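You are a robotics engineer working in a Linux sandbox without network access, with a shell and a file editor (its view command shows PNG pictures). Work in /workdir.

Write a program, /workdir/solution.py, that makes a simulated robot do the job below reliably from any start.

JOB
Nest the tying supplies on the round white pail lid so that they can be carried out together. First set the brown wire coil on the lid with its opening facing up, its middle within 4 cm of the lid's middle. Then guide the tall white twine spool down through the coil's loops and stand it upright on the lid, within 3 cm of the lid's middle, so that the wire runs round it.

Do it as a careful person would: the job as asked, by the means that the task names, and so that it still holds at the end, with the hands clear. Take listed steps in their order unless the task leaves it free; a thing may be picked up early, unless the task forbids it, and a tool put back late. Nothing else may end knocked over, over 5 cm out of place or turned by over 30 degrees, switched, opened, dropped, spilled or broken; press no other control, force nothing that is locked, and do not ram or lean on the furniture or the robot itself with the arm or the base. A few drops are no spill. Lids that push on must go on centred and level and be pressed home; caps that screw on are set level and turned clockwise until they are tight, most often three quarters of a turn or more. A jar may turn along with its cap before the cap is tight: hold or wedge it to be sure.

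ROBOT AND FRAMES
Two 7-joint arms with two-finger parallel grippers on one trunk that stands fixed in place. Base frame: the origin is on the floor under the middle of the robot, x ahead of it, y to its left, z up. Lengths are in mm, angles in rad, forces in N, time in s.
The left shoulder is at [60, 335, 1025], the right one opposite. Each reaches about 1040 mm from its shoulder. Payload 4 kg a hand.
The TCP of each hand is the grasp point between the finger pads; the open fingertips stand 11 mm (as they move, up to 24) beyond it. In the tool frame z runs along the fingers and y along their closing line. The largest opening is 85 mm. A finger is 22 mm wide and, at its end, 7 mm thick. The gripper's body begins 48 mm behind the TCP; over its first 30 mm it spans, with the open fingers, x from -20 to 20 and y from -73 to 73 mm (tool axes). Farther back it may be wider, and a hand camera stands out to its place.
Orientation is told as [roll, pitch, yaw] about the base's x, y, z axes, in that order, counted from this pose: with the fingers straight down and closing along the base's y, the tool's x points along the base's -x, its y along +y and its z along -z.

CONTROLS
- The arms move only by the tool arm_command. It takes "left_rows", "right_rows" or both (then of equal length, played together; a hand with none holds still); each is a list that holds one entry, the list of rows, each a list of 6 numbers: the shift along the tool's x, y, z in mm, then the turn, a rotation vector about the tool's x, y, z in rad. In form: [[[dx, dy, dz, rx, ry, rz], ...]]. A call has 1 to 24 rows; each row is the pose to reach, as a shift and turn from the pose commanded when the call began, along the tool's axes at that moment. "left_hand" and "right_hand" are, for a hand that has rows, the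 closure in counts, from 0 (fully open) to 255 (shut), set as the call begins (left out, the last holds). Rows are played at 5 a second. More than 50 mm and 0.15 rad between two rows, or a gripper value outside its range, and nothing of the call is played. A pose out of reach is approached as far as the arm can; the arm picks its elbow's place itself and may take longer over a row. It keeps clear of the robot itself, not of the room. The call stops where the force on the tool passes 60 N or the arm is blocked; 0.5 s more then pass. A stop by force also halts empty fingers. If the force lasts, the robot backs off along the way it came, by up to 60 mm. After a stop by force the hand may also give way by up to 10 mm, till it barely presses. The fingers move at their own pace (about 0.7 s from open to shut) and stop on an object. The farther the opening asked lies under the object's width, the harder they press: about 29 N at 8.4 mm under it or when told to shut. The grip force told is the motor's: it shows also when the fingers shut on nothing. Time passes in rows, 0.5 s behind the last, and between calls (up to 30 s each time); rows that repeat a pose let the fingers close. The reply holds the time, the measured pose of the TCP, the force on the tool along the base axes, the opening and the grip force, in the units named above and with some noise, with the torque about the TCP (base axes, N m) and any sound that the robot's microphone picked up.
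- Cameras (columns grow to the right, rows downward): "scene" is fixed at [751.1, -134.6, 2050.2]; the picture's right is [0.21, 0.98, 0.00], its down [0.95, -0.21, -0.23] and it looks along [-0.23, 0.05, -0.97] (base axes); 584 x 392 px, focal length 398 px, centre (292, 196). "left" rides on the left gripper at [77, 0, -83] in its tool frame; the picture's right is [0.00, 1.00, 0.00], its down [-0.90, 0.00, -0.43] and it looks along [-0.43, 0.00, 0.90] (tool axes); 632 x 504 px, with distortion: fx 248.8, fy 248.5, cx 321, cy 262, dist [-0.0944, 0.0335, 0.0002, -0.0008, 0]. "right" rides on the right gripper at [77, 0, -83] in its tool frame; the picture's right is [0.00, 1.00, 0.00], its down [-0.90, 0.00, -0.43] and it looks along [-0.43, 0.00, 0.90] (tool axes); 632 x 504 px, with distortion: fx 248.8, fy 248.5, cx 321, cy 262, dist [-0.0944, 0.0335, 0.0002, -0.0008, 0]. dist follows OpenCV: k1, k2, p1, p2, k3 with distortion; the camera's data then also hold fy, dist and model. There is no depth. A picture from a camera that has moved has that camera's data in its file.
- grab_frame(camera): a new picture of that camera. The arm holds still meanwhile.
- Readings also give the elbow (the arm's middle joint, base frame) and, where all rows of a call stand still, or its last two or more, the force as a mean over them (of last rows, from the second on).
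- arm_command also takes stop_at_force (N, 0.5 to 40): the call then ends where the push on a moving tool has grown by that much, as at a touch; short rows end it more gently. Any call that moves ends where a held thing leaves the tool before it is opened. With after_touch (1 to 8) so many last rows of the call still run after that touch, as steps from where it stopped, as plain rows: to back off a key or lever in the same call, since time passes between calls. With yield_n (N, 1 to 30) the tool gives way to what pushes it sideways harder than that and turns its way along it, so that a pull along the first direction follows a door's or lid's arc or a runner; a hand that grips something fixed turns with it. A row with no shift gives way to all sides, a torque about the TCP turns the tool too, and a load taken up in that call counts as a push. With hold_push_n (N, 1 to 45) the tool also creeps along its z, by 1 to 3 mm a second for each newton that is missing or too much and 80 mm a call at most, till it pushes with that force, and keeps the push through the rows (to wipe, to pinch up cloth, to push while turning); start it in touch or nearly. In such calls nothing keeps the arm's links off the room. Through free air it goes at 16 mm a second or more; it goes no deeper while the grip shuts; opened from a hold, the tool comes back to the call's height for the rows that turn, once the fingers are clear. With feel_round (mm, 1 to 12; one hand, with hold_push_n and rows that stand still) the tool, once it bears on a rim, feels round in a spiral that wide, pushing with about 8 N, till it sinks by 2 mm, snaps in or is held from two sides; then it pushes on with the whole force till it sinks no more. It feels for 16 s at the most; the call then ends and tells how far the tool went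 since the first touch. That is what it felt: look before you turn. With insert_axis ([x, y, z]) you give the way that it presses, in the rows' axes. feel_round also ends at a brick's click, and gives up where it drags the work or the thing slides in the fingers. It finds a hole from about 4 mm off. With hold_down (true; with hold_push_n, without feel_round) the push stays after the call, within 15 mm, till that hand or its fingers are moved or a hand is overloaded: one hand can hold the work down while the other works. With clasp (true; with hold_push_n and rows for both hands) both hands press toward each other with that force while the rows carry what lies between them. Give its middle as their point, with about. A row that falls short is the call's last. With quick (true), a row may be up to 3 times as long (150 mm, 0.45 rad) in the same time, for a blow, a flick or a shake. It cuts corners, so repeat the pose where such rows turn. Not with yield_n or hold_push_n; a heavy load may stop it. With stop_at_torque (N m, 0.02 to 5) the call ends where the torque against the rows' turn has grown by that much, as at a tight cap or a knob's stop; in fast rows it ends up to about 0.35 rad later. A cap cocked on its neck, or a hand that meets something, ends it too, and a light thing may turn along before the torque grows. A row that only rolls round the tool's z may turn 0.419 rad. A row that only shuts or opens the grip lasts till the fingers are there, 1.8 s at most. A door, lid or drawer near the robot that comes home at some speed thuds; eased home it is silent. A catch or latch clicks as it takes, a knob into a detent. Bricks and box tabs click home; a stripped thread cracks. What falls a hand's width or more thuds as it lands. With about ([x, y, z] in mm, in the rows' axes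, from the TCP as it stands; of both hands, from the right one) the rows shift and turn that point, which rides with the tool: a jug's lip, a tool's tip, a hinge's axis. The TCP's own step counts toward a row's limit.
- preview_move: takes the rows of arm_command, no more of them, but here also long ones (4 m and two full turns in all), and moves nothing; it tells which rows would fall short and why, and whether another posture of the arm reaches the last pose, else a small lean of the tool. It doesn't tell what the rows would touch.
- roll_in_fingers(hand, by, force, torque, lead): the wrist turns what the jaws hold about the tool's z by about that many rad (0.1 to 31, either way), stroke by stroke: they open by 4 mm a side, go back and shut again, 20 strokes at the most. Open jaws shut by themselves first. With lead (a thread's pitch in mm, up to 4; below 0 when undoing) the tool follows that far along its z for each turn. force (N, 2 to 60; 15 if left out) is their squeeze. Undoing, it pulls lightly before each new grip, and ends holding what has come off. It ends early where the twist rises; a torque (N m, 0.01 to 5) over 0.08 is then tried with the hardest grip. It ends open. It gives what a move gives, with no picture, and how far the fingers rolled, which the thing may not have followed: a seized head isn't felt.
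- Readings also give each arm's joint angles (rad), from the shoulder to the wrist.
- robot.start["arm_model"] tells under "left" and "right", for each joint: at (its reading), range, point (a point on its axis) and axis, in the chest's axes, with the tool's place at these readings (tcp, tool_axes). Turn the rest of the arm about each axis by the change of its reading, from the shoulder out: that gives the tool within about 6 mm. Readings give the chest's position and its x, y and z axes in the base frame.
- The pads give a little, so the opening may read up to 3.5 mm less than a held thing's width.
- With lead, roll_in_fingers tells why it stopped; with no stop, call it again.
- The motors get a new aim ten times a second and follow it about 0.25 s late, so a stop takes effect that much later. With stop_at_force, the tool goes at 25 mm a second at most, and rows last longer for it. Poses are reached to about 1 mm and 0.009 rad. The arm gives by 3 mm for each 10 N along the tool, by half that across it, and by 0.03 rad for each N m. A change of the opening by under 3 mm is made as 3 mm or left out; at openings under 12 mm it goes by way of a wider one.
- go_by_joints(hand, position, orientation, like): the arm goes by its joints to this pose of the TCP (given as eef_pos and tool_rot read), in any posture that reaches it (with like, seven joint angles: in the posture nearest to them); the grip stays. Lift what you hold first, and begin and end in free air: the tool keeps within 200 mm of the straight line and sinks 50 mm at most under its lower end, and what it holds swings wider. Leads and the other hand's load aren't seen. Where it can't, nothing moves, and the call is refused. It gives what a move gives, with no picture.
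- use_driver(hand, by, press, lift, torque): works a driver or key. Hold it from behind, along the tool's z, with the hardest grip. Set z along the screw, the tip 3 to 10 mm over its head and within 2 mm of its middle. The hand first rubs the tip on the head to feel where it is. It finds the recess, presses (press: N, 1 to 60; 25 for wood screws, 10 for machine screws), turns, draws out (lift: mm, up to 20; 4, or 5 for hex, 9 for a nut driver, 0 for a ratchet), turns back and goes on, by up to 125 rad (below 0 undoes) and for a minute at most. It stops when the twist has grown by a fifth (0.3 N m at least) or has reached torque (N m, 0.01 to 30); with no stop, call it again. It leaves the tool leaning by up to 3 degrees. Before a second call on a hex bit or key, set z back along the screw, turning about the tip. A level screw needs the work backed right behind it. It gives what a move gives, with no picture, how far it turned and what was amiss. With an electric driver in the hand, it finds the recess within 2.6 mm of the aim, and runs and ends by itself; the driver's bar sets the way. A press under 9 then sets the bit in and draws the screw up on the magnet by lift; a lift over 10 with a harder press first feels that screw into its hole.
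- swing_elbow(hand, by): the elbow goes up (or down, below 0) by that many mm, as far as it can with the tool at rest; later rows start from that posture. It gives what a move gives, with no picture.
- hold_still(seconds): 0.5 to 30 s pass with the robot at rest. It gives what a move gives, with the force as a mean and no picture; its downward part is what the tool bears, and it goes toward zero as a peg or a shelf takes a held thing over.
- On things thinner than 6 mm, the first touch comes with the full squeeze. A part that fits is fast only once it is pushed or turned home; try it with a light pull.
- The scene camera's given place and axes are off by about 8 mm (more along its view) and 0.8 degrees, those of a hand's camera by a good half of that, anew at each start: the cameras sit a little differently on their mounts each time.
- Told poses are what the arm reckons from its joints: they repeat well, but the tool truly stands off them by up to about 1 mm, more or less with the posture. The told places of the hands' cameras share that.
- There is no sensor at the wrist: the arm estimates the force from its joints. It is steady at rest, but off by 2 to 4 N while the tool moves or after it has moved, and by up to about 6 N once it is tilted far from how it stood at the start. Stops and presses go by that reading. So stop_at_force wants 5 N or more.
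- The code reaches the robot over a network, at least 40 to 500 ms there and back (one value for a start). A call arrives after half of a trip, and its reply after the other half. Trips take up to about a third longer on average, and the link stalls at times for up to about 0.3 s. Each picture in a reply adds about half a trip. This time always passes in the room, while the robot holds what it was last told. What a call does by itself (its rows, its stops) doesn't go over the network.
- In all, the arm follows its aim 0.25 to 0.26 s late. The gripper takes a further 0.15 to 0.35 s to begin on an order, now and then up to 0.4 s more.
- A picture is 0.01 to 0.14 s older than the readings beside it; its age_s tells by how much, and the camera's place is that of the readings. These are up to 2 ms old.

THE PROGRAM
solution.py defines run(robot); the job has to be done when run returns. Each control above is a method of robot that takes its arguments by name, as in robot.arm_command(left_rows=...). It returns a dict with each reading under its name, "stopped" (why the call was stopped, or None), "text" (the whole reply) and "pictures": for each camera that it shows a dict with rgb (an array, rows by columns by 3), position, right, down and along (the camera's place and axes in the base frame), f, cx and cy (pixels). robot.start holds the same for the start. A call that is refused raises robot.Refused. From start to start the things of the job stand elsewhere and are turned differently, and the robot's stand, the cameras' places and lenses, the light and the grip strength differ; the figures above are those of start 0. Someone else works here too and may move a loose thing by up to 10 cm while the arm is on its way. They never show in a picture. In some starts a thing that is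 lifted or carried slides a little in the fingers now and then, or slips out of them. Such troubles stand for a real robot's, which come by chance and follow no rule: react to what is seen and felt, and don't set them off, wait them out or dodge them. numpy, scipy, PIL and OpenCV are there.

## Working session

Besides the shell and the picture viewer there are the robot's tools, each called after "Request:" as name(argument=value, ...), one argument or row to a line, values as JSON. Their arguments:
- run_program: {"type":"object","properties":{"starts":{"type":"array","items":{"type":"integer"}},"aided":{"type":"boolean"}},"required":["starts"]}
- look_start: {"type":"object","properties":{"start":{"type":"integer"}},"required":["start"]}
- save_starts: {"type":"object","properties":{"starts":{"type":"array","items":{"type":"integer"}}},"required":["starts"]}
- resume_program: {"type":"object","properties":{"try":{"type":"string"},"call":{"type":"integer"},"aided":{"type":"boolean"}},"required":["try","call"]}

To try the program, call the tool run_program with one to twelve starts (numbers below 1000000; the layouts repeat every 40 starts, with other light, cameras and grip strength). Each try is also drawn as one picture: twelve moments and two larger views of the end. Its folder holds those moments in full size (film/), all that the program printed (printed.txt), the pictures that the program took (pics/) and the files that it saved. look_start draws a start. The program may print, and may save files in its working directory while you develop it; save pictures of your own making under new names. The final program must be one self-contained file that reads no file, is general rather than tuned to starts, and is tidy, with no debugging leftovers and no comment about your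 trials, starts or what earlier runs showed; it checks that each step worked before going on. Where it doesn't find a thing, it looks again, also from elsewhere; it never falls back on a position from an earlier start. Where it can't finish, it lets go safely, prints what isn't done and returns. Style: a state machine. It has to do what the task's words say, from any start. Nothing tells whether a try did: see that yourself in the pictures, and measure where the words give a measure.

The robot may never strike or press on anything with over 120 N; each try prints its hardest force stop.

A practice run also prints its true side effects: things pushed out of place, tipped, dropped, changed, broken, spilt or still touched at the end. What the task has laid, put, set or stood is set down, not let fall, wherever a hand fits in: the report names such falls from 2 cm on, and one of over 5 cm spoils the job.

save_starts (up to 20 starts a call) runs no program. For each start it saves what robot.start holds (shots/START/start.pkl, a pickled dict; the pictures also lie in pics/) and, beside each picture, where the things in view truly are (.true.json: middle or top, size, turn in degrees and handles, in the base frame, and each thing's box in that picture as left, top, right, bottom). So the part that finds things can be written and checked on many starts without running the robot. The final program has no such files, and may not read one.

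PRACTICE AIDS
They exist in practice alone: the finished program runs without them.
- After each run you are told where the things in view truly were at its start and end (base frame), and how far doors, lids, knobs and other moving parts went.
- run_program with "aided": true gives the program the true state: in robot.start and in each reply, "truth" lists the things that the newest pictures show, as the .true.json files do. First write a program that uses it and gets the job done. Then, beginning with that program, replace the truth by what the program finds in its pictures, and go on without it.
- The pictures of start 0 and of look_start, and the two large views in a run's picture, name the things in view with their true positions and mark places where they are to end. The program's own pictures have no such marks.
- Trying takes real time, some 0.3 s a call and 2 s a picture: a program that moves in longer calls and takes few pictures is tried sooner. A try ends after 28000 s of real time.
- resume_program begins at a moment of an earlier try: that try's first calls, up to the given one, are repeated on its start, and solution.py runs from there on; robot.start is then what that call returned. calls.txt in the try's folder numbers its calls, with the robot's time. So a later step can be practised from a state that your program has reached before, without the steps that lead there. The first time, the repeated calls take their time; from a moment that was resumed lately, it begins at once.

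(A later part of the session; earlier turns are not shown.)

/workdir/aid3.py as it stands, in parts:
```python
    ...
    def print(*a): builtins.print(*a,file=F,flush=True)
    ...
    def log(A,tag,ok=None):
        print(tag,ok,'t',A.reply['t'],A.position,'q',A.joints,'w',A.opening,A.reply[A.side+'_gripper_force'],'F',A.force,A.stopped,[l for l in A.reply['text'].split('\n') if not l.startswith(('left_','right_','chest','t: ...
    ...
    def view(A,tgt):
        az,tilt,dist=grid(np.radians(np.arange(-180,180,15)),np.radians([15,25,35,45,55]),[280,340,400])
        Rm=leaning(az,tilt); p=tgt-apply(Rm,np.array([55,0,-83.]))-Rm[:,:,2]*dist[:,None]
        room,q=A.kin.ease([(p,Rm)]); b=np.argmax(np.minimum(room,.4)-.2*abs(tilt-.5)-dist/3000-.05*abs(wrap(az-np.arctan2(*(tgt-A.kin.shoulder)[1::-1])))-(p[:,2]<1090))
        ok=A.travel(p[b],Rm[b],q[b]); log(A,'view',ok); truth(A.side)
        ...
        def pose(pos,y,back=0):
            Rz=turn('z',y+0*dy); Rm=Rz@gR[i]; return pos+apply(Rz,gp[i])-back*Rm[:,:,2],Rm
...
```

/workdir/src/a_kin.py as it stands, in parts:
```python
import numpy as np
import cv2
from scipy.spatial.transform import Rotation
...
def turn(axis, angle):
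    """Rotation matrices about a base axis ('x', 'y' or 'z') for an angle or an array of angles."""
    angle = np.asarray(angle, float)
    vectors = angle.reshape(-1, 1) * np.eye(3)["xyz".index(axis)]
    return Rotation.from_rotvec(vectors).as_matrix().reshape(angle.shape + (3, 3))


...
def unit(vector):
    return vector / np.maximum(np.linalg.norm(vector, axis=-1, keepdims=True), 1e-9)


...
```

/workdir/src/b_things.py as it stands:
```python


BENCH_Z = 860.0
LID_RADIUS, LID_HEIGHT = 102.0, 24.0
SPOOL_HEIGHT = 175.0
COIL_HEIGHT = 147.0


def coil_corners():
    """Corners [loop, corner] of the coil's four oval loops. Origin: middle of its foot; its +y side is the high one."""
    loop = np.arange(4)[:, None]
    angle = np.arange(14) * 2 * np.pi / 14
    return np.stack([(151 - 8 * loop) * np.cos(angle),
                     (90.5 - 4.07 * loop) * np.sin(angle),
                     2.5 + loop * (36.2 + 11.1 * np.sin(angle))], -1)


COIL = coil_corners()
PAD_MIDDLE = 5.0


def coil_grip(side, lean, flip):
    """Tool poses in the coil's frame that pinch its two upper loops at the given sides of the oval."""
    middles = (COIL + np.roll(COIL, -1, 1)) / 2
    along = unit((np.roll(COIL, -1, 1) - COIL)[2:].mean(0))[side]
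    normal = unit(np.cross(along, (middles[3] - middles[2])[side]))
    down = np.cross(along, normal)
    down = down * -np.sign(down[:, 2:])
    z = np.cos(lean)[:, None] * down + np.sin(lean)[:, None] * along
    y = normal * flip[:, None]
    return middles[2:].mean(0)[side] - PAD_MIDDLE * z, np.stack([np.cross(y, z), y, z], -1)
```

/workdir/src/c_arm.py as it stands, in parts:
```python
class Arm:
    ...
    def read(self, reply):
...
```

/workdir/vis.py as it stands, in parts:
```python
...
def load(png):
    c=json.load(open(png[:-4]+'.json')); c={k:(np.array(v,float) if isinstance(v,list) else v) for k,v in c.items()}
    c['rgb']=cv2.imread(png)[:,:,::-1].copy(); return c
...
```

```bash
cd /workdir; cat > src/d_view.py <<'E'


class View:
    """A picture with its camera. mount corrects the camera's told place: shift and turn in its own axes."""

    def __init__(self, picture, mount=np.zeros(6)):
        self.rgb = np.asarray(picture["rgb"])[..., :3].astype(np.float32)
        self.focal = np.array([picture["f"], picture.get("fy", picture["f"])], float)
        self.centre = np.array([picture["cx"], picture["cy"]], float)
        self.lens = np.array(picture.get("dist", np.zeros(5)), float)
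        told = np.array([picture["right"], picture["down"], picture["along"]], float)
        self.axes = Rotation.from_rotvec(mount[3:]).as_matrix() @ told
        self.position = np.array(picture["position"], float) - self.axes.T @ mount[:3]
        red, green, blue = np.moveaxis(cv2.GaussianBlur(self.rgb, (0, 0), 0.6), -1, 0)
        self.light = np.log(red + green + 40)
        self.blue = np.log(blue + 25)
        self.pale = self.blue - np.log(red + 25)
        self.usable = np.ones(self.light.shape, np.float32)

    def local(self, points):
        return (points - self.position) @ self.axes.T

    def lens_project(self, local):
        """Pixels of points in the camera's axes; far outside the picture for those behind it or far aside."""
        depth = np.maximum(local[..., 2], 1e-3)
        x, y = np.clip(local[..., 0] / depth, -5, 5), np.clip(local[..., 1] / depth, -5, 5)
        k1, k2, p1, p2, k3 = self.lens
        rr = np.minimum(x * x + y * y, 4)
        gain = 1 + rr * (k1 + rr * (k2 + rr * k3))
        bent = np.stack([x * gain + 2 * p1 * x * y + p2 * (rr + 2 * x * x),
                         y * gain + p1 * (rr + 2 * y * y) + 2 * p2 * x * y], -1)
        return np.where(local[..., 2:] > 5, bent * self.focal + self.centre, -1e4)

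    def project(self, points):
        return self.lens_project(self.local(points))

    def scale(self, points):
        """Pixels per mm at the points."""
        return self.focal[0] / np.maximum(self.local(points)[..., 2], 5)

    def sees(self, pixels):
        return sample(self.usable, pixels) > 0.99


def sample(image, pixels):
    """Interpolated values of an image at pixels (column, row); zero outside it."""
    values = ndimage.map_coordinates(image, [pixels[..., 1].ravel(), pixels[..., 0].ravel()], order=1)
    return values.reshape(pixels.shape[:-1])


def across(tangents):
    return unit(tangents)[..., ::-1] * [1, -1]


def best_offsets(view, pixels, normals, reach, response, least):
    """Searches along the normals for the peak of response(pixels, normals).

    Returns the peaks, which of them are clear, and which points could be seen at all."""
    offsets = np.linspace(-1, 1, 33) * np.reshape(reach, (-1, 1))
    lines = pixels[:, None] + normals[:, None] * offsets[..., None]
    values = response(lines, normals[:, None])
    peak = np.clip(np.argmax(values, 1), 1, 31)
    rows = np.arange(len(peak))
    before, top, after = (values[rows, peak + i] for i in (-1, 0, 1))
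    fraction = np.clip(0.5 * (after - before) / np.maximum(2 * top - before - after, 1e-6), -1, 1)
    found = lines[rows, peak] + fraction[:, None] * (lines[:, 1] - lines[:, 0])
    seen = view.sees(pixels)
    return found, seen & view.sees(found) & (top > least) & (top >= before) & (top >= after), seen


def solve(residuals, values, prior, spread, soft):
    """Robust Gauss-Newton steps that bring the residuals (px) to zero and keep the values near a prior."""
    for _ in range(4):
        base = residuals(values)
        jacobian = np.stack([(residuals(values + 1e-3 * step) - base) / 1e-3 for step in np.diag(spread)], 1)
        weight = 1 / (1 + (base / soft) ** 2) / soft ** 2
        normal = jacobian.T @ (jacobian * weight[:, None]) + np.eye(len(values))
        values = values - spread * np.linalg.solve(normal, jacobian.T @ (weight * base) + (values - prior) / spread)
    return values
E
cat > src/e_shapes.py <<'E'


def placed(pose, points):
    """Points of a thing in the base frame. A pose is the thing's origin, its lean about x and y, and its heading."""
    return points @ pose_axes(pose).T + pose[:3]


def pose_axes(pose):
    return Rotation.from_rotvec([pose[3], pose[4], 0]).as_matrix() @ turn("z", pose[5])


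def circle(radius, height, count):
    angle = np.arange(count) * 2 * np.pi / count
    return np.stack([radius * np.cos(angle), radius * np.sin(angle), np.full(count, float(height))], -1)


def coil_wire(parts):
    """Points along the coil's loops at the given parts of each straight piece, their directions and loop numbers."""
    pieces = np.roll(COIL, -1, 1) - COIL
    points = COIL[:, :, None] + pieces[:, :, None] * np.array(parts)[:, None]
    return (points.reshape(-1, 3), np.repeat(unit(pieces).reshape(-1, 3), len(parts), 0),
            np.repeat(np.arange(4), 14 * len(parts)))


def match_coil(view, pose, reach):
    """Pairs points of the coil's wire with the dark lines near them, within reach (mm)."""
    points, directions, loops = coil_wire([0.15, 0.38, 0.62, 0.85])
    pixels = view.project(placed(pose, points))
    normals = across(view.project(placed(pose, points + directions)) - pixels)
    scale = view.scale(placed(pose, points))
    half = np.maximum(WIRE * scale / 2, 0.7)
    dense, _, dense_loops = coil_wire(np.arange(12) / 12)
    gaps = np.linalg.norm(pixels[:, None] - view.project(placed(pose, dense)), axis=2)
    alone = np.where(loops[:, None] == dense_loops, np.inf, gaps).min(1) > 2.4 * half + 1

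    def darkness(lines, normal):
        def at(*steps):
            return np.mean([sample(view.light, lines + normal * (s * half)[:, None, None]) for s in steps], 0)
        beside = np.stack([at(-1.2 - 1 / half), at(1.2 + 1 / half)])
        return 0.5 * (beside.min(0) + beside.mean(0)) - at(-0.7, -0.25, 0.25, 0.7)

    found, good, seen = best_offsets(view, pixels, normals, np.maximum(reach * scale, 1.2), darkness, 0.12)
    return points, found, normals, good & alone, seen & alone


def match_lid(view, pose, reach):
    """Pairs points of the lid's upper edge with the steps from white to darker near them."""
    points = circle(LID_RADIUS - 0.8, LID_HEIGHT, 90)
    pixels = view.project(placed(pose, points))
    normals = across(np.roll(pixels, -1, 0) - np.roll(pixels, 1, 0))
    normals *= np.sign(((view.project(placed(pose, points * [1.05, 1.05, 1])) - pixels) * normals).sum(1))[:, None]
    wall = ((view.project(placed(pose, points * [1, 1, 0])) - pixels) * normals).sum(1)
    wall = np.maximum(wall, 0)[:, None, None]

    def step(lines, normal):
        def drop(at):
            return sample(view.blue, at - 1.2 * normal) - sample(view.blue, at + 1.2 * normal)
        white = sample(view.pale, lines - 2.5 * normal) > PALE
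        return (drop(lines) + 0.4 * drop(lines + wall * normal)) * white

    reach = np.maximum(reach * view.scale(placed(pose, points)), 1.5)
    found, good, seen = best_offsets(view, pixels, normals, reach, step, 0.15)
    return points, found, normals, good, seen


def match_spool(view, pose, reach):
    """Pairs points of the spool's outline with the steps from pale to coloured near them."""
    skin = np.concatenate([circle(radius, height, 48) for radius, height in SPOOL_PROFILE])
    hull = cv2.convexHull(view.project(placed(pose, skin)).astype(np.float32), returnPoints=False).ravel()
    corners = skin[np.r_[hull, hull[0]]]
    marks = np.r_[0, np.cumsum(np.linalg.norm(np.diff(view.project(placed(pose, corners)), axis=0), axis=1))]
    points = np.stack([np.interp(np.arange(90) / 90 * marks[-1], marks, c) for c in corners.T], 1)
    pixels = view.project(placed(pose, points))
    normals = across(np.roll(pixels, -1, 0) - np.roll(pixels, 1, 0))
    normals *= np.sign(((pixels - pixels.mean(0)) * normals).sum(1))[:, None]

    def step(lines, normal):
        def drop(image):
            return sample(image, lines - 1.2 * normal) - sample(image, lines + 1.2 * normal)
        return (drop(view.pale) + 0.3 * np.abs(drop(view.blue))) * (sample(view.pale, lines - 3 * normal) > PALE - 0.2)

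    reach = np.maximum(reach * view.scale(placed(pose, points)), 1.5)
    found, good, seen = best_offsets(view, pixels, normals, reach, step, 0.08)
    return points, found, normals, good, seen
E
sed -i 's/^import cv2$/import cv2\nfrom scipy import ndimage/' src/a_kin.py
sed -i 's/^COIL_HEIGHT = 147.0/COIL_HEIGHT, WIRE = 147.0, 6.0\nSPOOL_PROFILE = [(30.0, 0.0), (40.0, 25.0), (40.0, 140.0), (30.0, 175.0)]\nPALE = -0.3/' src/b_things.py
cat > dev.py <<'E'
import glob,pickle,json,sys,os
for f in sorted(glob.glob('/workdir/src/[a-h]_*.py')): exec(compile(open(f).read(),f,'exec'))
np.set_printoptions(suppress=True,precision=2,linewidth=170)
def tpose(t):
    z={'wire coil':860+(t['centre'][2]-933),'pail lid':860+(t['centre'][2]-872),'twine spool':860+(t['centre'][2]-947)}[t['name']]
    if abs(z-884)<1.5: z=884
    if abs(z-860)<1.5: z=860
    return np.r_[t['centre'][:2],z,0,0,np.radians(t['yaw'])]
def loadpic(png):
    c=json.load(open(png[:-4]+'.json')); c['rgb']=cv2.imread(png)[:,:,::-1].copy(); return c
def overlay(v,ms,sc=2):
    im=cv2.resize(v.rgb[:,:,::-1].astype(np.uint8),None,fx=sc,fy=sc,interpolation=cv2.INTER_CUBIC)
    for px,good in ms:
        for p,g in zip(px,good):
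            if abs(p).max()<5000: cv2.circle(im,tuple(np.int32(((p+.5)*sc-.5)*8).tolist()),8,(0,255,0) if g else (0,0,255),-1,cv2.LINE_AA,3)
    return im
E
cat > cal1.py <<'E'
exec(open('dev.py').read())
M={'wire coil':match_coil,'pail lid':match_lid,'twine spool':match_spool}
res={}
for f in sorted(glob.glob('runs/007_*/tr.pkl')):
    TR=pickle.load(open(f,'rb'))
    for cam in('right','left'):
        items=[]; poses={}
        for r in TR:
            if r['cam']!=cam or r['tag'] not in('','pregrasp','released','end') or r['arms'][cam][2]<84: continue
            v=View(r['pic']); v.usable[300:]=0; v.usable[:3]=0; v.usable[:,:3]=0; v.usable[:,-3:]=0
            for t in r['truth']:
                if t['name'] not in M or t['name']=='twine spool': continue
                p=tpose(t)
                if np.linalg.norm(p[:3]-v.position)>750: continue
                key=(t['name'],)+tuple(p); poses.setdefault(key,len(poses)); items.append((v,t['name'],poses[key],v.position.copy(),v.axes.copy()))
        P0=np.array([k[1:] for k in poses]); prior=np.r_[np.zeros(6),P0.ravel()]
        spread=np.r_[[6]*3,[.01]*3,np.tile([.4,.4,.2,.001,.001,.005],len(P0))]; x=prior.copy()
        def setm(x):
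            Rm=Rotation.from_rotvec(x[3:6]).as_matrix()
            for v,n,k,p,a in items: v.axes=Rm@a; v.position=p-v.axes.T@x[:3]
        for reach in(16,14,12,9,7,5,4,3,2.5,2.5):
            setm(x); ms=[M[n](v,x[6+6*k:12+6*k],reach) for v,n,k,_,_ in items]
            def rs(x):
                setm(x); return np.concatenate([((v.project(placed(x[6+6*k:12+6*k],m[0]))-m[1])*m[2]).sum(1)[m[3]] for (v,n,k,_,_),m in zip(items,ms)])
            x=solve(rs,x,prior,spread,max(.6,reach/4))
        r=rs(x); print(f.split('/')[1],cam,x[:3],x[3:6]*1000,len(items),len(r),'med',np.median(abs(r)).round(2),'in',(abs(r)<1).mean().round(2))
        res[f.split('/')[1],cam]=x[:6]
pickle.dump(res,open('mounts.pkl','wb'))
E
time python3 cal1.py
```

```text
007_start0 right [-4.57 -0.53  2.43] [11.89 -0.51 -1.91] 14 1037 med 0.31 in 0.93
007_start0 left [ 3.52 -2.3   0.61] [ 2.28 -8.58  2.73] 7 338 med 0.27 in 0.94
007_start1 right [ 3.18 -1.52 -0.67] [-3.67  3.43  0.38] 14 783 med 0.34 in 0.93
007_start1 left [-3.99 -2.04  1.23] [-6.84  1.6  -5.58] 7 383 med 0.25 in 0.92
007_start12 right [-3.1  -1.22 11.37] [-1.47 -8.5   8.11] 14 807 med 0.36 in 0.91
007_start12 left [-0.75 -5.73 -7.51] [ 9.73 -1.77 -9.31] 7 432 med 0.29 in 0.93
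007_start13 right [-1.   -4.76 -4.32] [-4.35  1.69 -4.04] 14 925 med 0.41 in 0.85
007_start13 left [-1.92 -0.34 -1.53] [-9.1   7.25  4.02] 10 346 med 0.27 in 0.92
007_start2 right [  6.87   1.84 -10.39] [ 1.62 13.1   5.54] 14 1082 med 0.29 in 0.91
007_start2 left [ 0.54 -1.04 -4.2 ] [-6.23 16.64 -2.25] 7 413 med 0.29 in 0.93
007_start3 right [ 6.14 -1.7  11.92] [-2.34  0.56 -6.36] 14 869 med 0.3 in 0.92
007_start3 left [-1.7  -2.6   2.74] [ 7.21  1.07 -0.76] 7 551 med 0.29 in 0.92
007_start5 right [ 8.63 -1.3   5.5 ] [-1.09 -2.27  8.69] 14 900 med 0.35 in 0.9
007_start5 left [ 0.36 -0.64  5.26] [-2.27  5.55 -5.55] 7 532 med 0.36 in 0.87
007_start6 right [-2.42 -0.66  6.56] [ 1.32 -4.11  5.91] 14 970 med 0.24 in 0.92
007_start6 left [-2.22 -0.56  4.95] [-0.1   2.69  4.86] 7 414 med 0.31 in 0.89
007_start7 right [-2.39 -0.51 15.62] [-7.32 -0.7  -1.21] 14 890 med 0.33 in 0.91
007_start7 left [ 1.27  0.44 -1.09] [-4.25  0.96 -2.  ] 7 478 med 0.37 in 0.86
007_start8 right [-4.54  1.27 -1.62] [ 0.79  2.64 -4.56] 14 835 med 0.32 in 0.89
007_start8 left [-3.11 -5.43 -2.3 ] [-8.85 -0.85 -7.49] 7 313 med 0.28 in 0.91
real	0m25.177s
user	0m25.456s
sys	0m0.202s
```

```bash
cd /workdir; cat > t.py <<'E'
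exec(open('dev.py').read())
TR=pickle.load(open('runs/007_start1/tr.pkl','rb'))
r=[r for r in TR if r['cam']=='left' and r['tag']=='end'][0]
im=cv2.resize(r['pic']['rgb'][280:,:,::-1],None,fx=2.6,fy=2.6,interpolation=cv2.INTER_CUBIC)
im=(255*(im/255.)**.6).astype(np.uint8)
for u in range(0,632,50): cv2.putText(im,str(u),(int(u*2.6),12),0,.45,(255,0,0)); cv2.line(im,(int(u*2.6),0),(int(u*2.6),20),(255,0,0))
for v in range(300,504,25): cv2.putText(im,str(v),(0,int((v-280)*2.6)),0,.45,(255,0,0)); cv2.line(im,(0,int((v-280)*2.6)),(40,int((v-280)*2.6)),(255,0,0))
cv2.imwrite('a.png',im)
for f in sorted(glob.glob('runs/007_*/tr.pkl'))[:5]:
  TR=pickle.load(open(f,'rb'))
  for cam in('left','right'):
    r=[r for r in TR if r['cam']==cam][0]; p,R,o=r['arms'][cam]; c=r['pic']
    print(cam,R.T@(c['position']-p),R.T@c['along']*100,c['f'],c['cx'],c['cy'],c['dist'],c['rgb'].shape,o)
E
python3 t.py
```

```text
left [ 76.9    0.41 -81.63] [-42.9    0.1   90.33] 248.8 321.0 262.0 [-0.09  0.03  0.   -0.    0.  ] (504, 632, 3) 85.2
right [ 77.15   0.22 -83.94] [-42.92   0.06  90.33] 248.8 321.0 262.0 [-0.09  0.03  0.   -0.    0.  ] (504, 632, 3) 85.2
left [ 76.95   0.54 -81.78] [-42.97   0.12  90.3 ] 248.8 321.0 262.0 [-0.09  0.03  0.   -0.    0.  ] (504, 632, 3) 85.3
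right [ 77.06   0.15 -83.69] [-42.94   0.2   90.32] 248.8 321.0 262.0 [-0.09  0.03  0.   -0.    0.  ] (504, 632, 3) 85.3
left [ 77.03   0.15 -81.72] [-42.92   0.08  90.31] 248.8 321.0 262.0 [-0.09  0.03  0.   -0.    0.  ] (504, 632, 3) 85.3
right [ 76.88   0.26 -83.47] [-43.     0.13  90.29] 248.8 321.0 262.0 [-0.09  0.03  0.   -0.    0.  ] (504, 632, 3) 85.3
left [ 76.99   0.16 -81.91] [-43.24   0.12  90.17] 248.8 321.0 262.0 [-0.09  0.03  0.   -0.    0.  ] (504, 632, 3) 85.2
right [ 77.26   0.2  -83.85] [-43.24   0.03  90.18] 248.8 321.0 262.0 [-0.09  0.03  0.   -0.    0.  ] (504, 632, 3) 85.2
left [ 76.98   0.07 -81.66] [-43.16  -0.12  90.21] 248.8 321.0 262.0 [-0.09  0.03  0.   -0.    0.  ] (504, 632, 3) 85.3
right [ 77.17   0.35 -83.49] [-43.1   -0.06  90.23] 248.8 321.0 262.0 [-0.09  0.03  0.   -0.    0.  ] (504, 632, 3) 85.3
```

View /workdir/a.png

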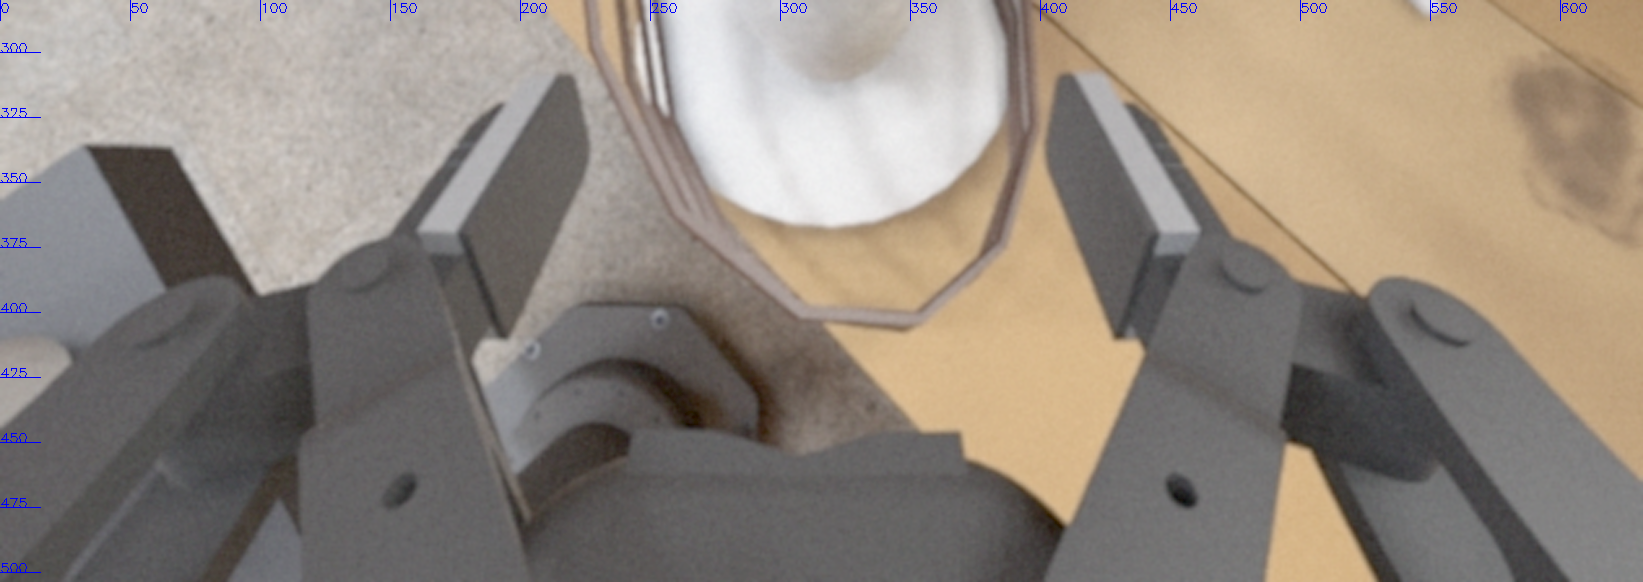

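```bash
cd /workdir; cat > cal2.py <<'E'
exec(open('dev.py').read())
from scipy.optimize import least_squares
mounts=pickle.load(open('mounts.pkl','rb'))
s,c=0.4305,np.sqrt(1-.4305**2)
CAM_AXES=np.array([[0,1,0],[-c,0,-s],[-s,0,c]]); CAM_AT=np.array([77,0,-83.])
cams={}
for (run,cam),m in mounts.items():
    TR=pickle.load(open(f'runs/{run}/tr.pkl','rb'))
    pics=[r['pic'] for r in TR if r['cam']==cam and r['arms'][cam][2]>84]
    cams[run,cam]=(View(pics[0]),np.mean([p['rgb'].astype(np.float32)[...,:2].mean(2) for p in pics],0))
def pr(v,P,m): return v.lens_project((P-CAM_AT)@CAM_AXES.T@Rotation.from_rotvec(m[3:]).as_matrix().T+m[:3])
ref=('007_start1','left'); v0=cams[ref][0]
# ordered so that the normal across(t) points out of the gripper
segs=[((427,404),(404,344),112,115),((402.5,333),(405.5,314),118,112),((448,333),(468,367),105,85),((477,372),(487,377),70,70),((501,389),(521,393.5),70,70),((535,387.5),(546,388),65,65),((551,391),(572,406),63,60),((580,414),(622,461),55,45),((414,474),(437,421),55,66),((376,458),(390,465),55,55),((394,468),(407,480),55,55),((341,446.5),(365,446.5),62,62),((316,454),(333,448),62,62)]
K=np.array([[v0.focal[0],0,v0.centre[0]],[0,v0.focal[1],v0.centre[1]],[0,0,1]])
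def lift(u,d,m):
    x=cv2.undistortPoints(np.array([[u]],float),K,v0.lens)[0,0]
    return (np.r_[x,1]*d-m[:3])@Rotation.from_rotvec(m[3:]).as_matrix()@CAM_AXES+CAM_AT
ts=np.linspace(0,1,4)
def pts(E):
    P=(E[:,0,None]+(E[:,1]-E[:,0])[:,None]*ts[:,None]).reshape(-1,3); T=np.repeat(unit(E[:,1]-E[:,0]),len(ts),0)
    return np.r_[P,P*[1,-1,1]],np.r_[T,-T*[1,-1,1]]
U=np.array([[a,b] for a,b,_,_ in segs],float); Nn=across(U[:,1]-U[:,0])
def build(x): return np.array([[lift(U[i,j]+Nn[i]*x[i,j,0],x[i,j,1],mounts[ref]) for j in(0,1)] for i in range(len(segs))])
x=np.array([[[0,a],[0,b]] for _,_,a,b in segs],float)
def match(v,img,P,T,m,reach):
    u=pr(v,P,m); n=across(pr(v,P+T,m)-u)
    f,g,seen=best_offsets(v,u,n,np.full(len(u),reach),lambda l,nn:sample(img,l+nn)-sample(img,l-nn),10)
    return f,n,g
keys=list(cams); Mo=np.array([mounts[k] for k in keys]); Mc=Mo.copy(); x0=x.copy()
for it,reach in enumerate((7,6,5,4,3,3,2,2,2)):
    P,T=pts(build(x)); ms=[match(*cams[k],P,T,Mc[i],reach) for i,k in enumerate(keys)]
    def rs(z):
        xx=z[:x.size].reshape(x.shape); P,_=pts(build(xx)); Mm=z[x.size:].reshape(-1,6)
        return np.concatenate([((pr(cams[k][0],P,Mm[i])-ms[i][0])*ms[i][1]).sum(1)[ms[i][2]]/2 for i,k in enumerate(keys)])
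    z=solve(rs,np.r_[x.ravel(),Mc.ravel()],np.r_[x0.ravel(),Mo.ravel()],np.r_[np.tile([3,15],x.size//2),np.tile([.5,.5,.7,.0015,.0015,.0015],len(keys))],max(.3,reach/10))
    x=z[:x.size].reshape(x.shape); Mc=z[x.size:].reshape(-1,6); r=rs(z)*2; print(it,len(r),np.median(abs(r)).round(2))
E=build(x); print(np.round(E,1).reshape(-1,6).tolist()); print(x[:,:,1].ravel())
P,T=pts(E); D=[]
for i,k in enumerate(keys):
    m=Mc[i]
    for reach in(3,2,2):
        f,n,g=match(*cams[k],P,T,m,reach)
        m=solve(lambda m:((pr(cams[k][0],P,m)-f)*n).sum(1)[g],m,np.zeros(6),np.array([5,5,8,.007,.007,.007]),.6)
    d=(m-Mo[i])*[1,1,1,1000,1000,1000]; D.append(d)
D=np.array(D); print('right',D[0::2].mean(0),D[0::2].std(0)); print('left',D[1::2].mean(0),D[1::2].std(0))
pickle.dump(E,open('outline.pkl','wb'))
E
time python3 cal2.py
```

```text
0 1626 0.31
1 1924 0.22
2 1912 0.21
3 1905 0.2
4 1895 0.21
5 1887 0.2
6 1874 0.22
7 1871 0.21
8 1868 0.21
[[-7.0, 40.9, -29.5, -7.9, 41.4, 1.6], [-2.6, 40.7, 4.0, 7.4, 41.2, 5.1], [9.8, 54.0, -10.8, 9.8, 54.1, -27.3], [14.5, 51.7, -33.5, 14.7, 53.4, -35.7], [8.9, 60.3, -35.1, 10.7, 63.7, -38.3], [14.5, 66.1, -38.7, 14.5, 68.7, -39.5], [14.6, 69.9, -40.5, 14.9, 71.1, -45.1], [14.7, 70.9, -47.3, 14.9, 69.6, -56.3], [-5.5, 29.7, -51.3, -3.2, 41.0, -37.9], [9.6, 17.1, -53.6, 10.0, 20.0, -55.3], [9.7, 20.9, -55.9, 9.7, 23.2, -58.3], [11.7, 8.5, -51.8, 12.5, 14.1, -52.2], [12.3, 2.2, -53.5, 12.4, 6.3, -52.5]]
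[ 85.29 113.83 113.75 110.52  95.06  80.09  72.52  70.4   73.42  69.73  67.75  67.02  66.11  61.82  59.91  51.63  64.92  76.05  56.47  54.7   54.25  52.1   57.2   56.49
  55.41  56.26]
right [ 0.08 -0.36  0.64 -0.12 -1.14 -1.08] [1.26 0.68 1.21 2.25 5.38 3.1 ]
left [-0.04 -0.11 -0.38  0.83  0.44  3.04] [1.06 1.16 0.6  3.81 2.85 2.52]
real	0m14.202s
user	0m15.588s
sys	0m0.541s
```

```bash
cd /workdir
cat > cal3.py <<'E'
exec(open('dev.py').read())
mounts=pickle.load(open('mounts.pkl','rb'))
items=[]
for (run,cam),m in mounts.items():
    TR=pickle.load(open(f'runs/{run}/tr.pkl','rb'))
    for r in TR:
        if r['cam']!=cam or r['arms'][cam][2]<84 or r['tag'] not in('','pregrasp','released'): continue
        for t in r['truth']:
            if t['name']=='twine spool' and t['centre'][2]<950:
                v=View(r['pic'],m); v.usable[295:]=0; v.usable[:3]=0; v.usable[:,:3]=0; v.usable[:,-3:]=0
                if np.linalg.norm(tpose(t)[:3]-v.position)<600: items.append((v,tpose(t)))
print(len(items))
x=np.array([30,40,25,40,140,30,175.]); 
def prof(x): return [(x[0],0),(x[1],x[2]),(x[3],x[4]),(x[5],x[6])]
from scipy.optimize import least_squares
def hull_dist(v,p,f):
    skin=np.concatenate([circle(r,h,48) for r,h in SPOOL_PROFILE]); H=cv2.convexHull(v.project(placed(p,skin)).astype(np.float32))
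    return np.array([cv2.pointPolygonTest(H,(float(a),float(b)),True) for a,b in f])
for reach in(6,4,3,3):
    SPOOL_PROFILE[:]=prof(x); ms=[match_spool(v,p,reach) for v,p in items]
    def rs(x):
        SPOOL_PROFILE[:]=prof(x); return np.concatenate([hull_dist(v,p,m[1][m[3]]) for (v,p),m in zip(items,ms)])
    s=least_squares(rs,x,loss='cauchy',f_scale=.7,diff_step=3e-3); x=s.x; print(x,len(s.fun),np.median(abs(s.fun)))
E
python3 cal3.py
```

```text
47
[ 26.63  37.27  26.99  40.94 138.21  30.07 171.56] 1936 0.59522464790271
[ 23.7   37.05  24.87  40.92 138.28  30.08 171.57] 1938 0.596378402627377
[ 21.88  36.99  24.47  40.93 138.21  30.12 171.5 ] 1944 0.5944732742507415
[ 21.12  36.95  24.03  40.94 138.18  30.11 171.5 ] 1945 0.5868169666281543
```

```bash
cd /workdir; cat > t.py <<'E'
exec(open('dev.py').read())
m=pickle.load(open('mounts.pkl','rb'))['007_start3','left']
SPOOL_PROFILE[:]=[(24,0),(37,24),(40.5,138),(30,172)]
out=[]
for n in('022','025','019'):
    v=View(loadpic(f'runs/004_start3/pics/{n}_left.png'),m); p=np.array([636,476,860,0,0,0.])
    mm=match_spool(v,p,3)
    im=overlay(v,[(v.project(placed(p,mm[0])),mm[3]),(v.project(placed(p,circle(30,172,30))),np.zeros(30))],4)
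    out.append(im[160:1000,1000:1540])
cv2.imwrite('a.png',np.hstack(out))
E
python3 t.py
```

```text
(no output)
```

View /workdir/a.png

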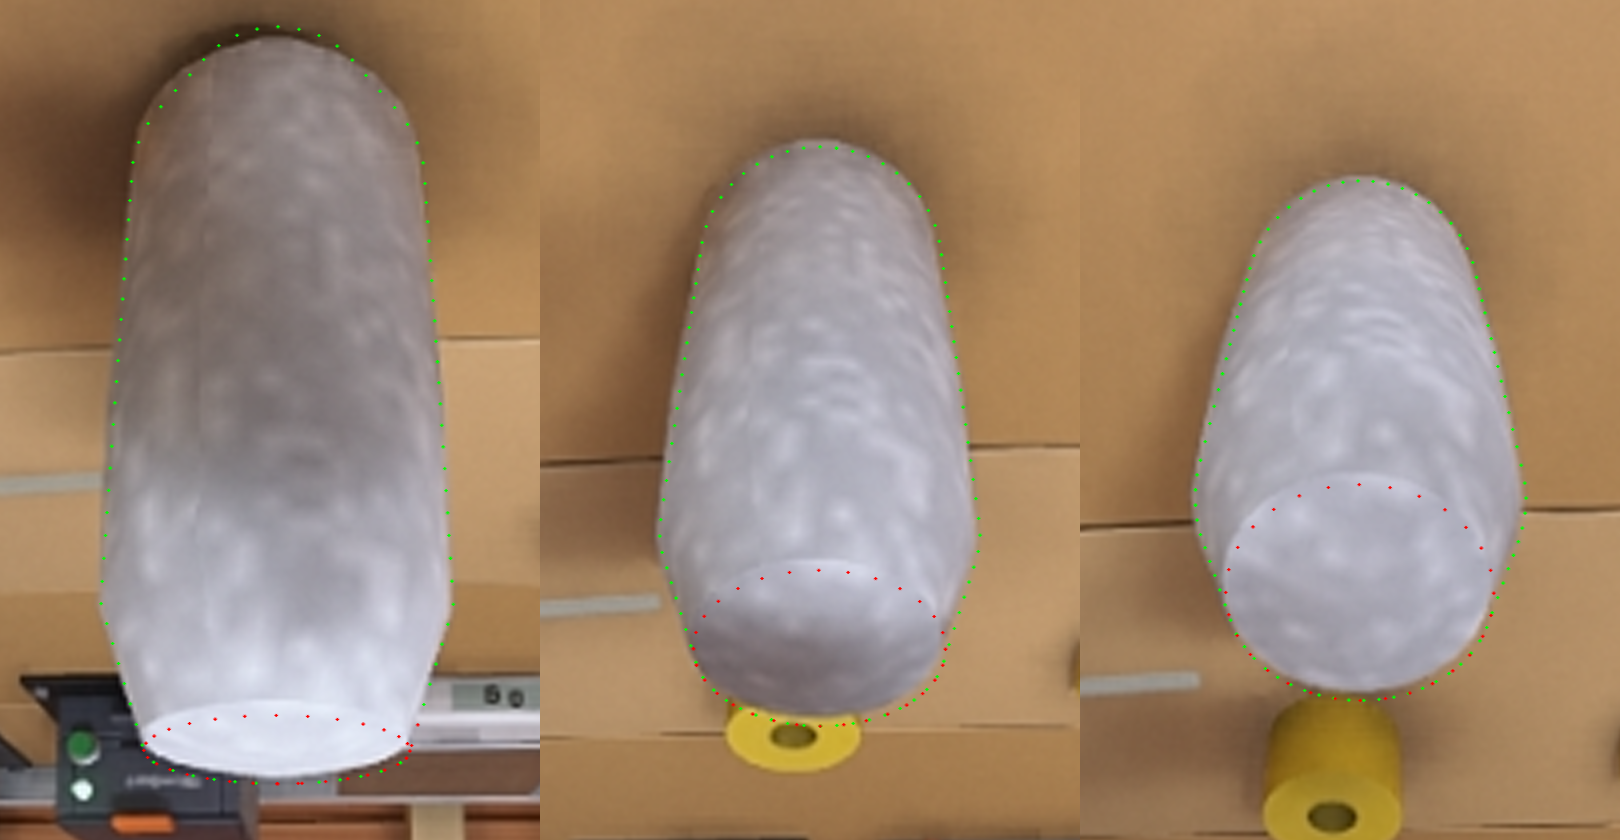

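```bash
cd /workdir; python3 - <<'E'
s=open('src/d_view.py').read()
s=s.replace("""        self.blue = np.log(blue + 25)
        self.pale = self.blue - np.log(red + 25)
""","""        self.pale = np.log((blue + 25) / (red + 25))
        around = cv2.GaussianBlur(red + blue, (0, 0), 12) / 2 + 20
        self.blue = blue / around
        self.cool = (blue - red) / around
""")
open('src/d_view.py','w').write(s)
s=open('src/e_shapes.py').read()
s=s.replace("drop(view.pale) + 0.3 * np.abs(drop(view.blue))","drop(view.cool) + 0.3 * np.abs(drop(view.blue))").replace("step, 0.08)","step, 0.07)").replace("step, 0.15)","step, 0.12)")
open('src/e_shapes.py','w').write(s)
s=open('cal3.py').read()
s=s.replace("x=np.array([30,40,25,40,140,30,175.]); ","x=np.array([25,37,18,39,40,138,30,170.])").replace("[(x[0],0),(x[1],x[2]),(x[3],x[4]),(x[5],x[6])]","[(x[0],0),(x[1],x[2]),(x[3],80),(x[4],x[5]),(x[6],x[7]),(10,175)]")
s=s.replace("print(len(items))","""m=mounts['007_start3','left']
for n in('022','025','019'): items+=[(View(loadpic(f'runs/004_start3/pics/{n}_left.png'),m),np.array([636,476,860,0,0,0.]))]*2""")
open('cal3.py','w').write(s)
E
python3 cal3.py
```

```text
[  0.89  35.41  16.97  39.85  40.41 139.58  30.58 169.93] 2479 0.5839258468299926
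[  0.89  35.54  17.43  39.81  40.39 139.69  30.61 169.9 ] 2476 0.5666203601324586
[  0.89  35.52  17.34  39.83  40.4  139.57  30.61 169.9 ] 2473 0.5655899756110185
[  0.89  35.53  17.37  39.83  40.39 139.66  30.62 169.89] 2473 0.5690936921512395
```

```bash
cd /workdir; sed -i 's/^x=np.array(\[25,37.*/x=np.array([30,5,40,35,40,138,30,170.])/; s/\[(x\[0\],0),(x\[1\],x\[2\]),(x\[3\],80),/[(x[0],x[1]),(x[2],x[3]),/' cal3.py; python3 cal3.py
```

```text
[ 35.51  17.17  40.08  88.17  40.4  139.64  30.6  169.89] 2477 0.5708745716890979
[ 35.58  17.5   40.08  88.68  40.37 139.77  30.61 169.9 ] 2480 0.5619364660553043
[ 35.6   17.5   40.09  88.69  40.37 139.76  30.61 169.91] 2477 0.5609734983180275
[ 35.6   17.5   40.09  88.69  40.37 139.76  30.61 169.91] 2477 0.5604117470087054
```

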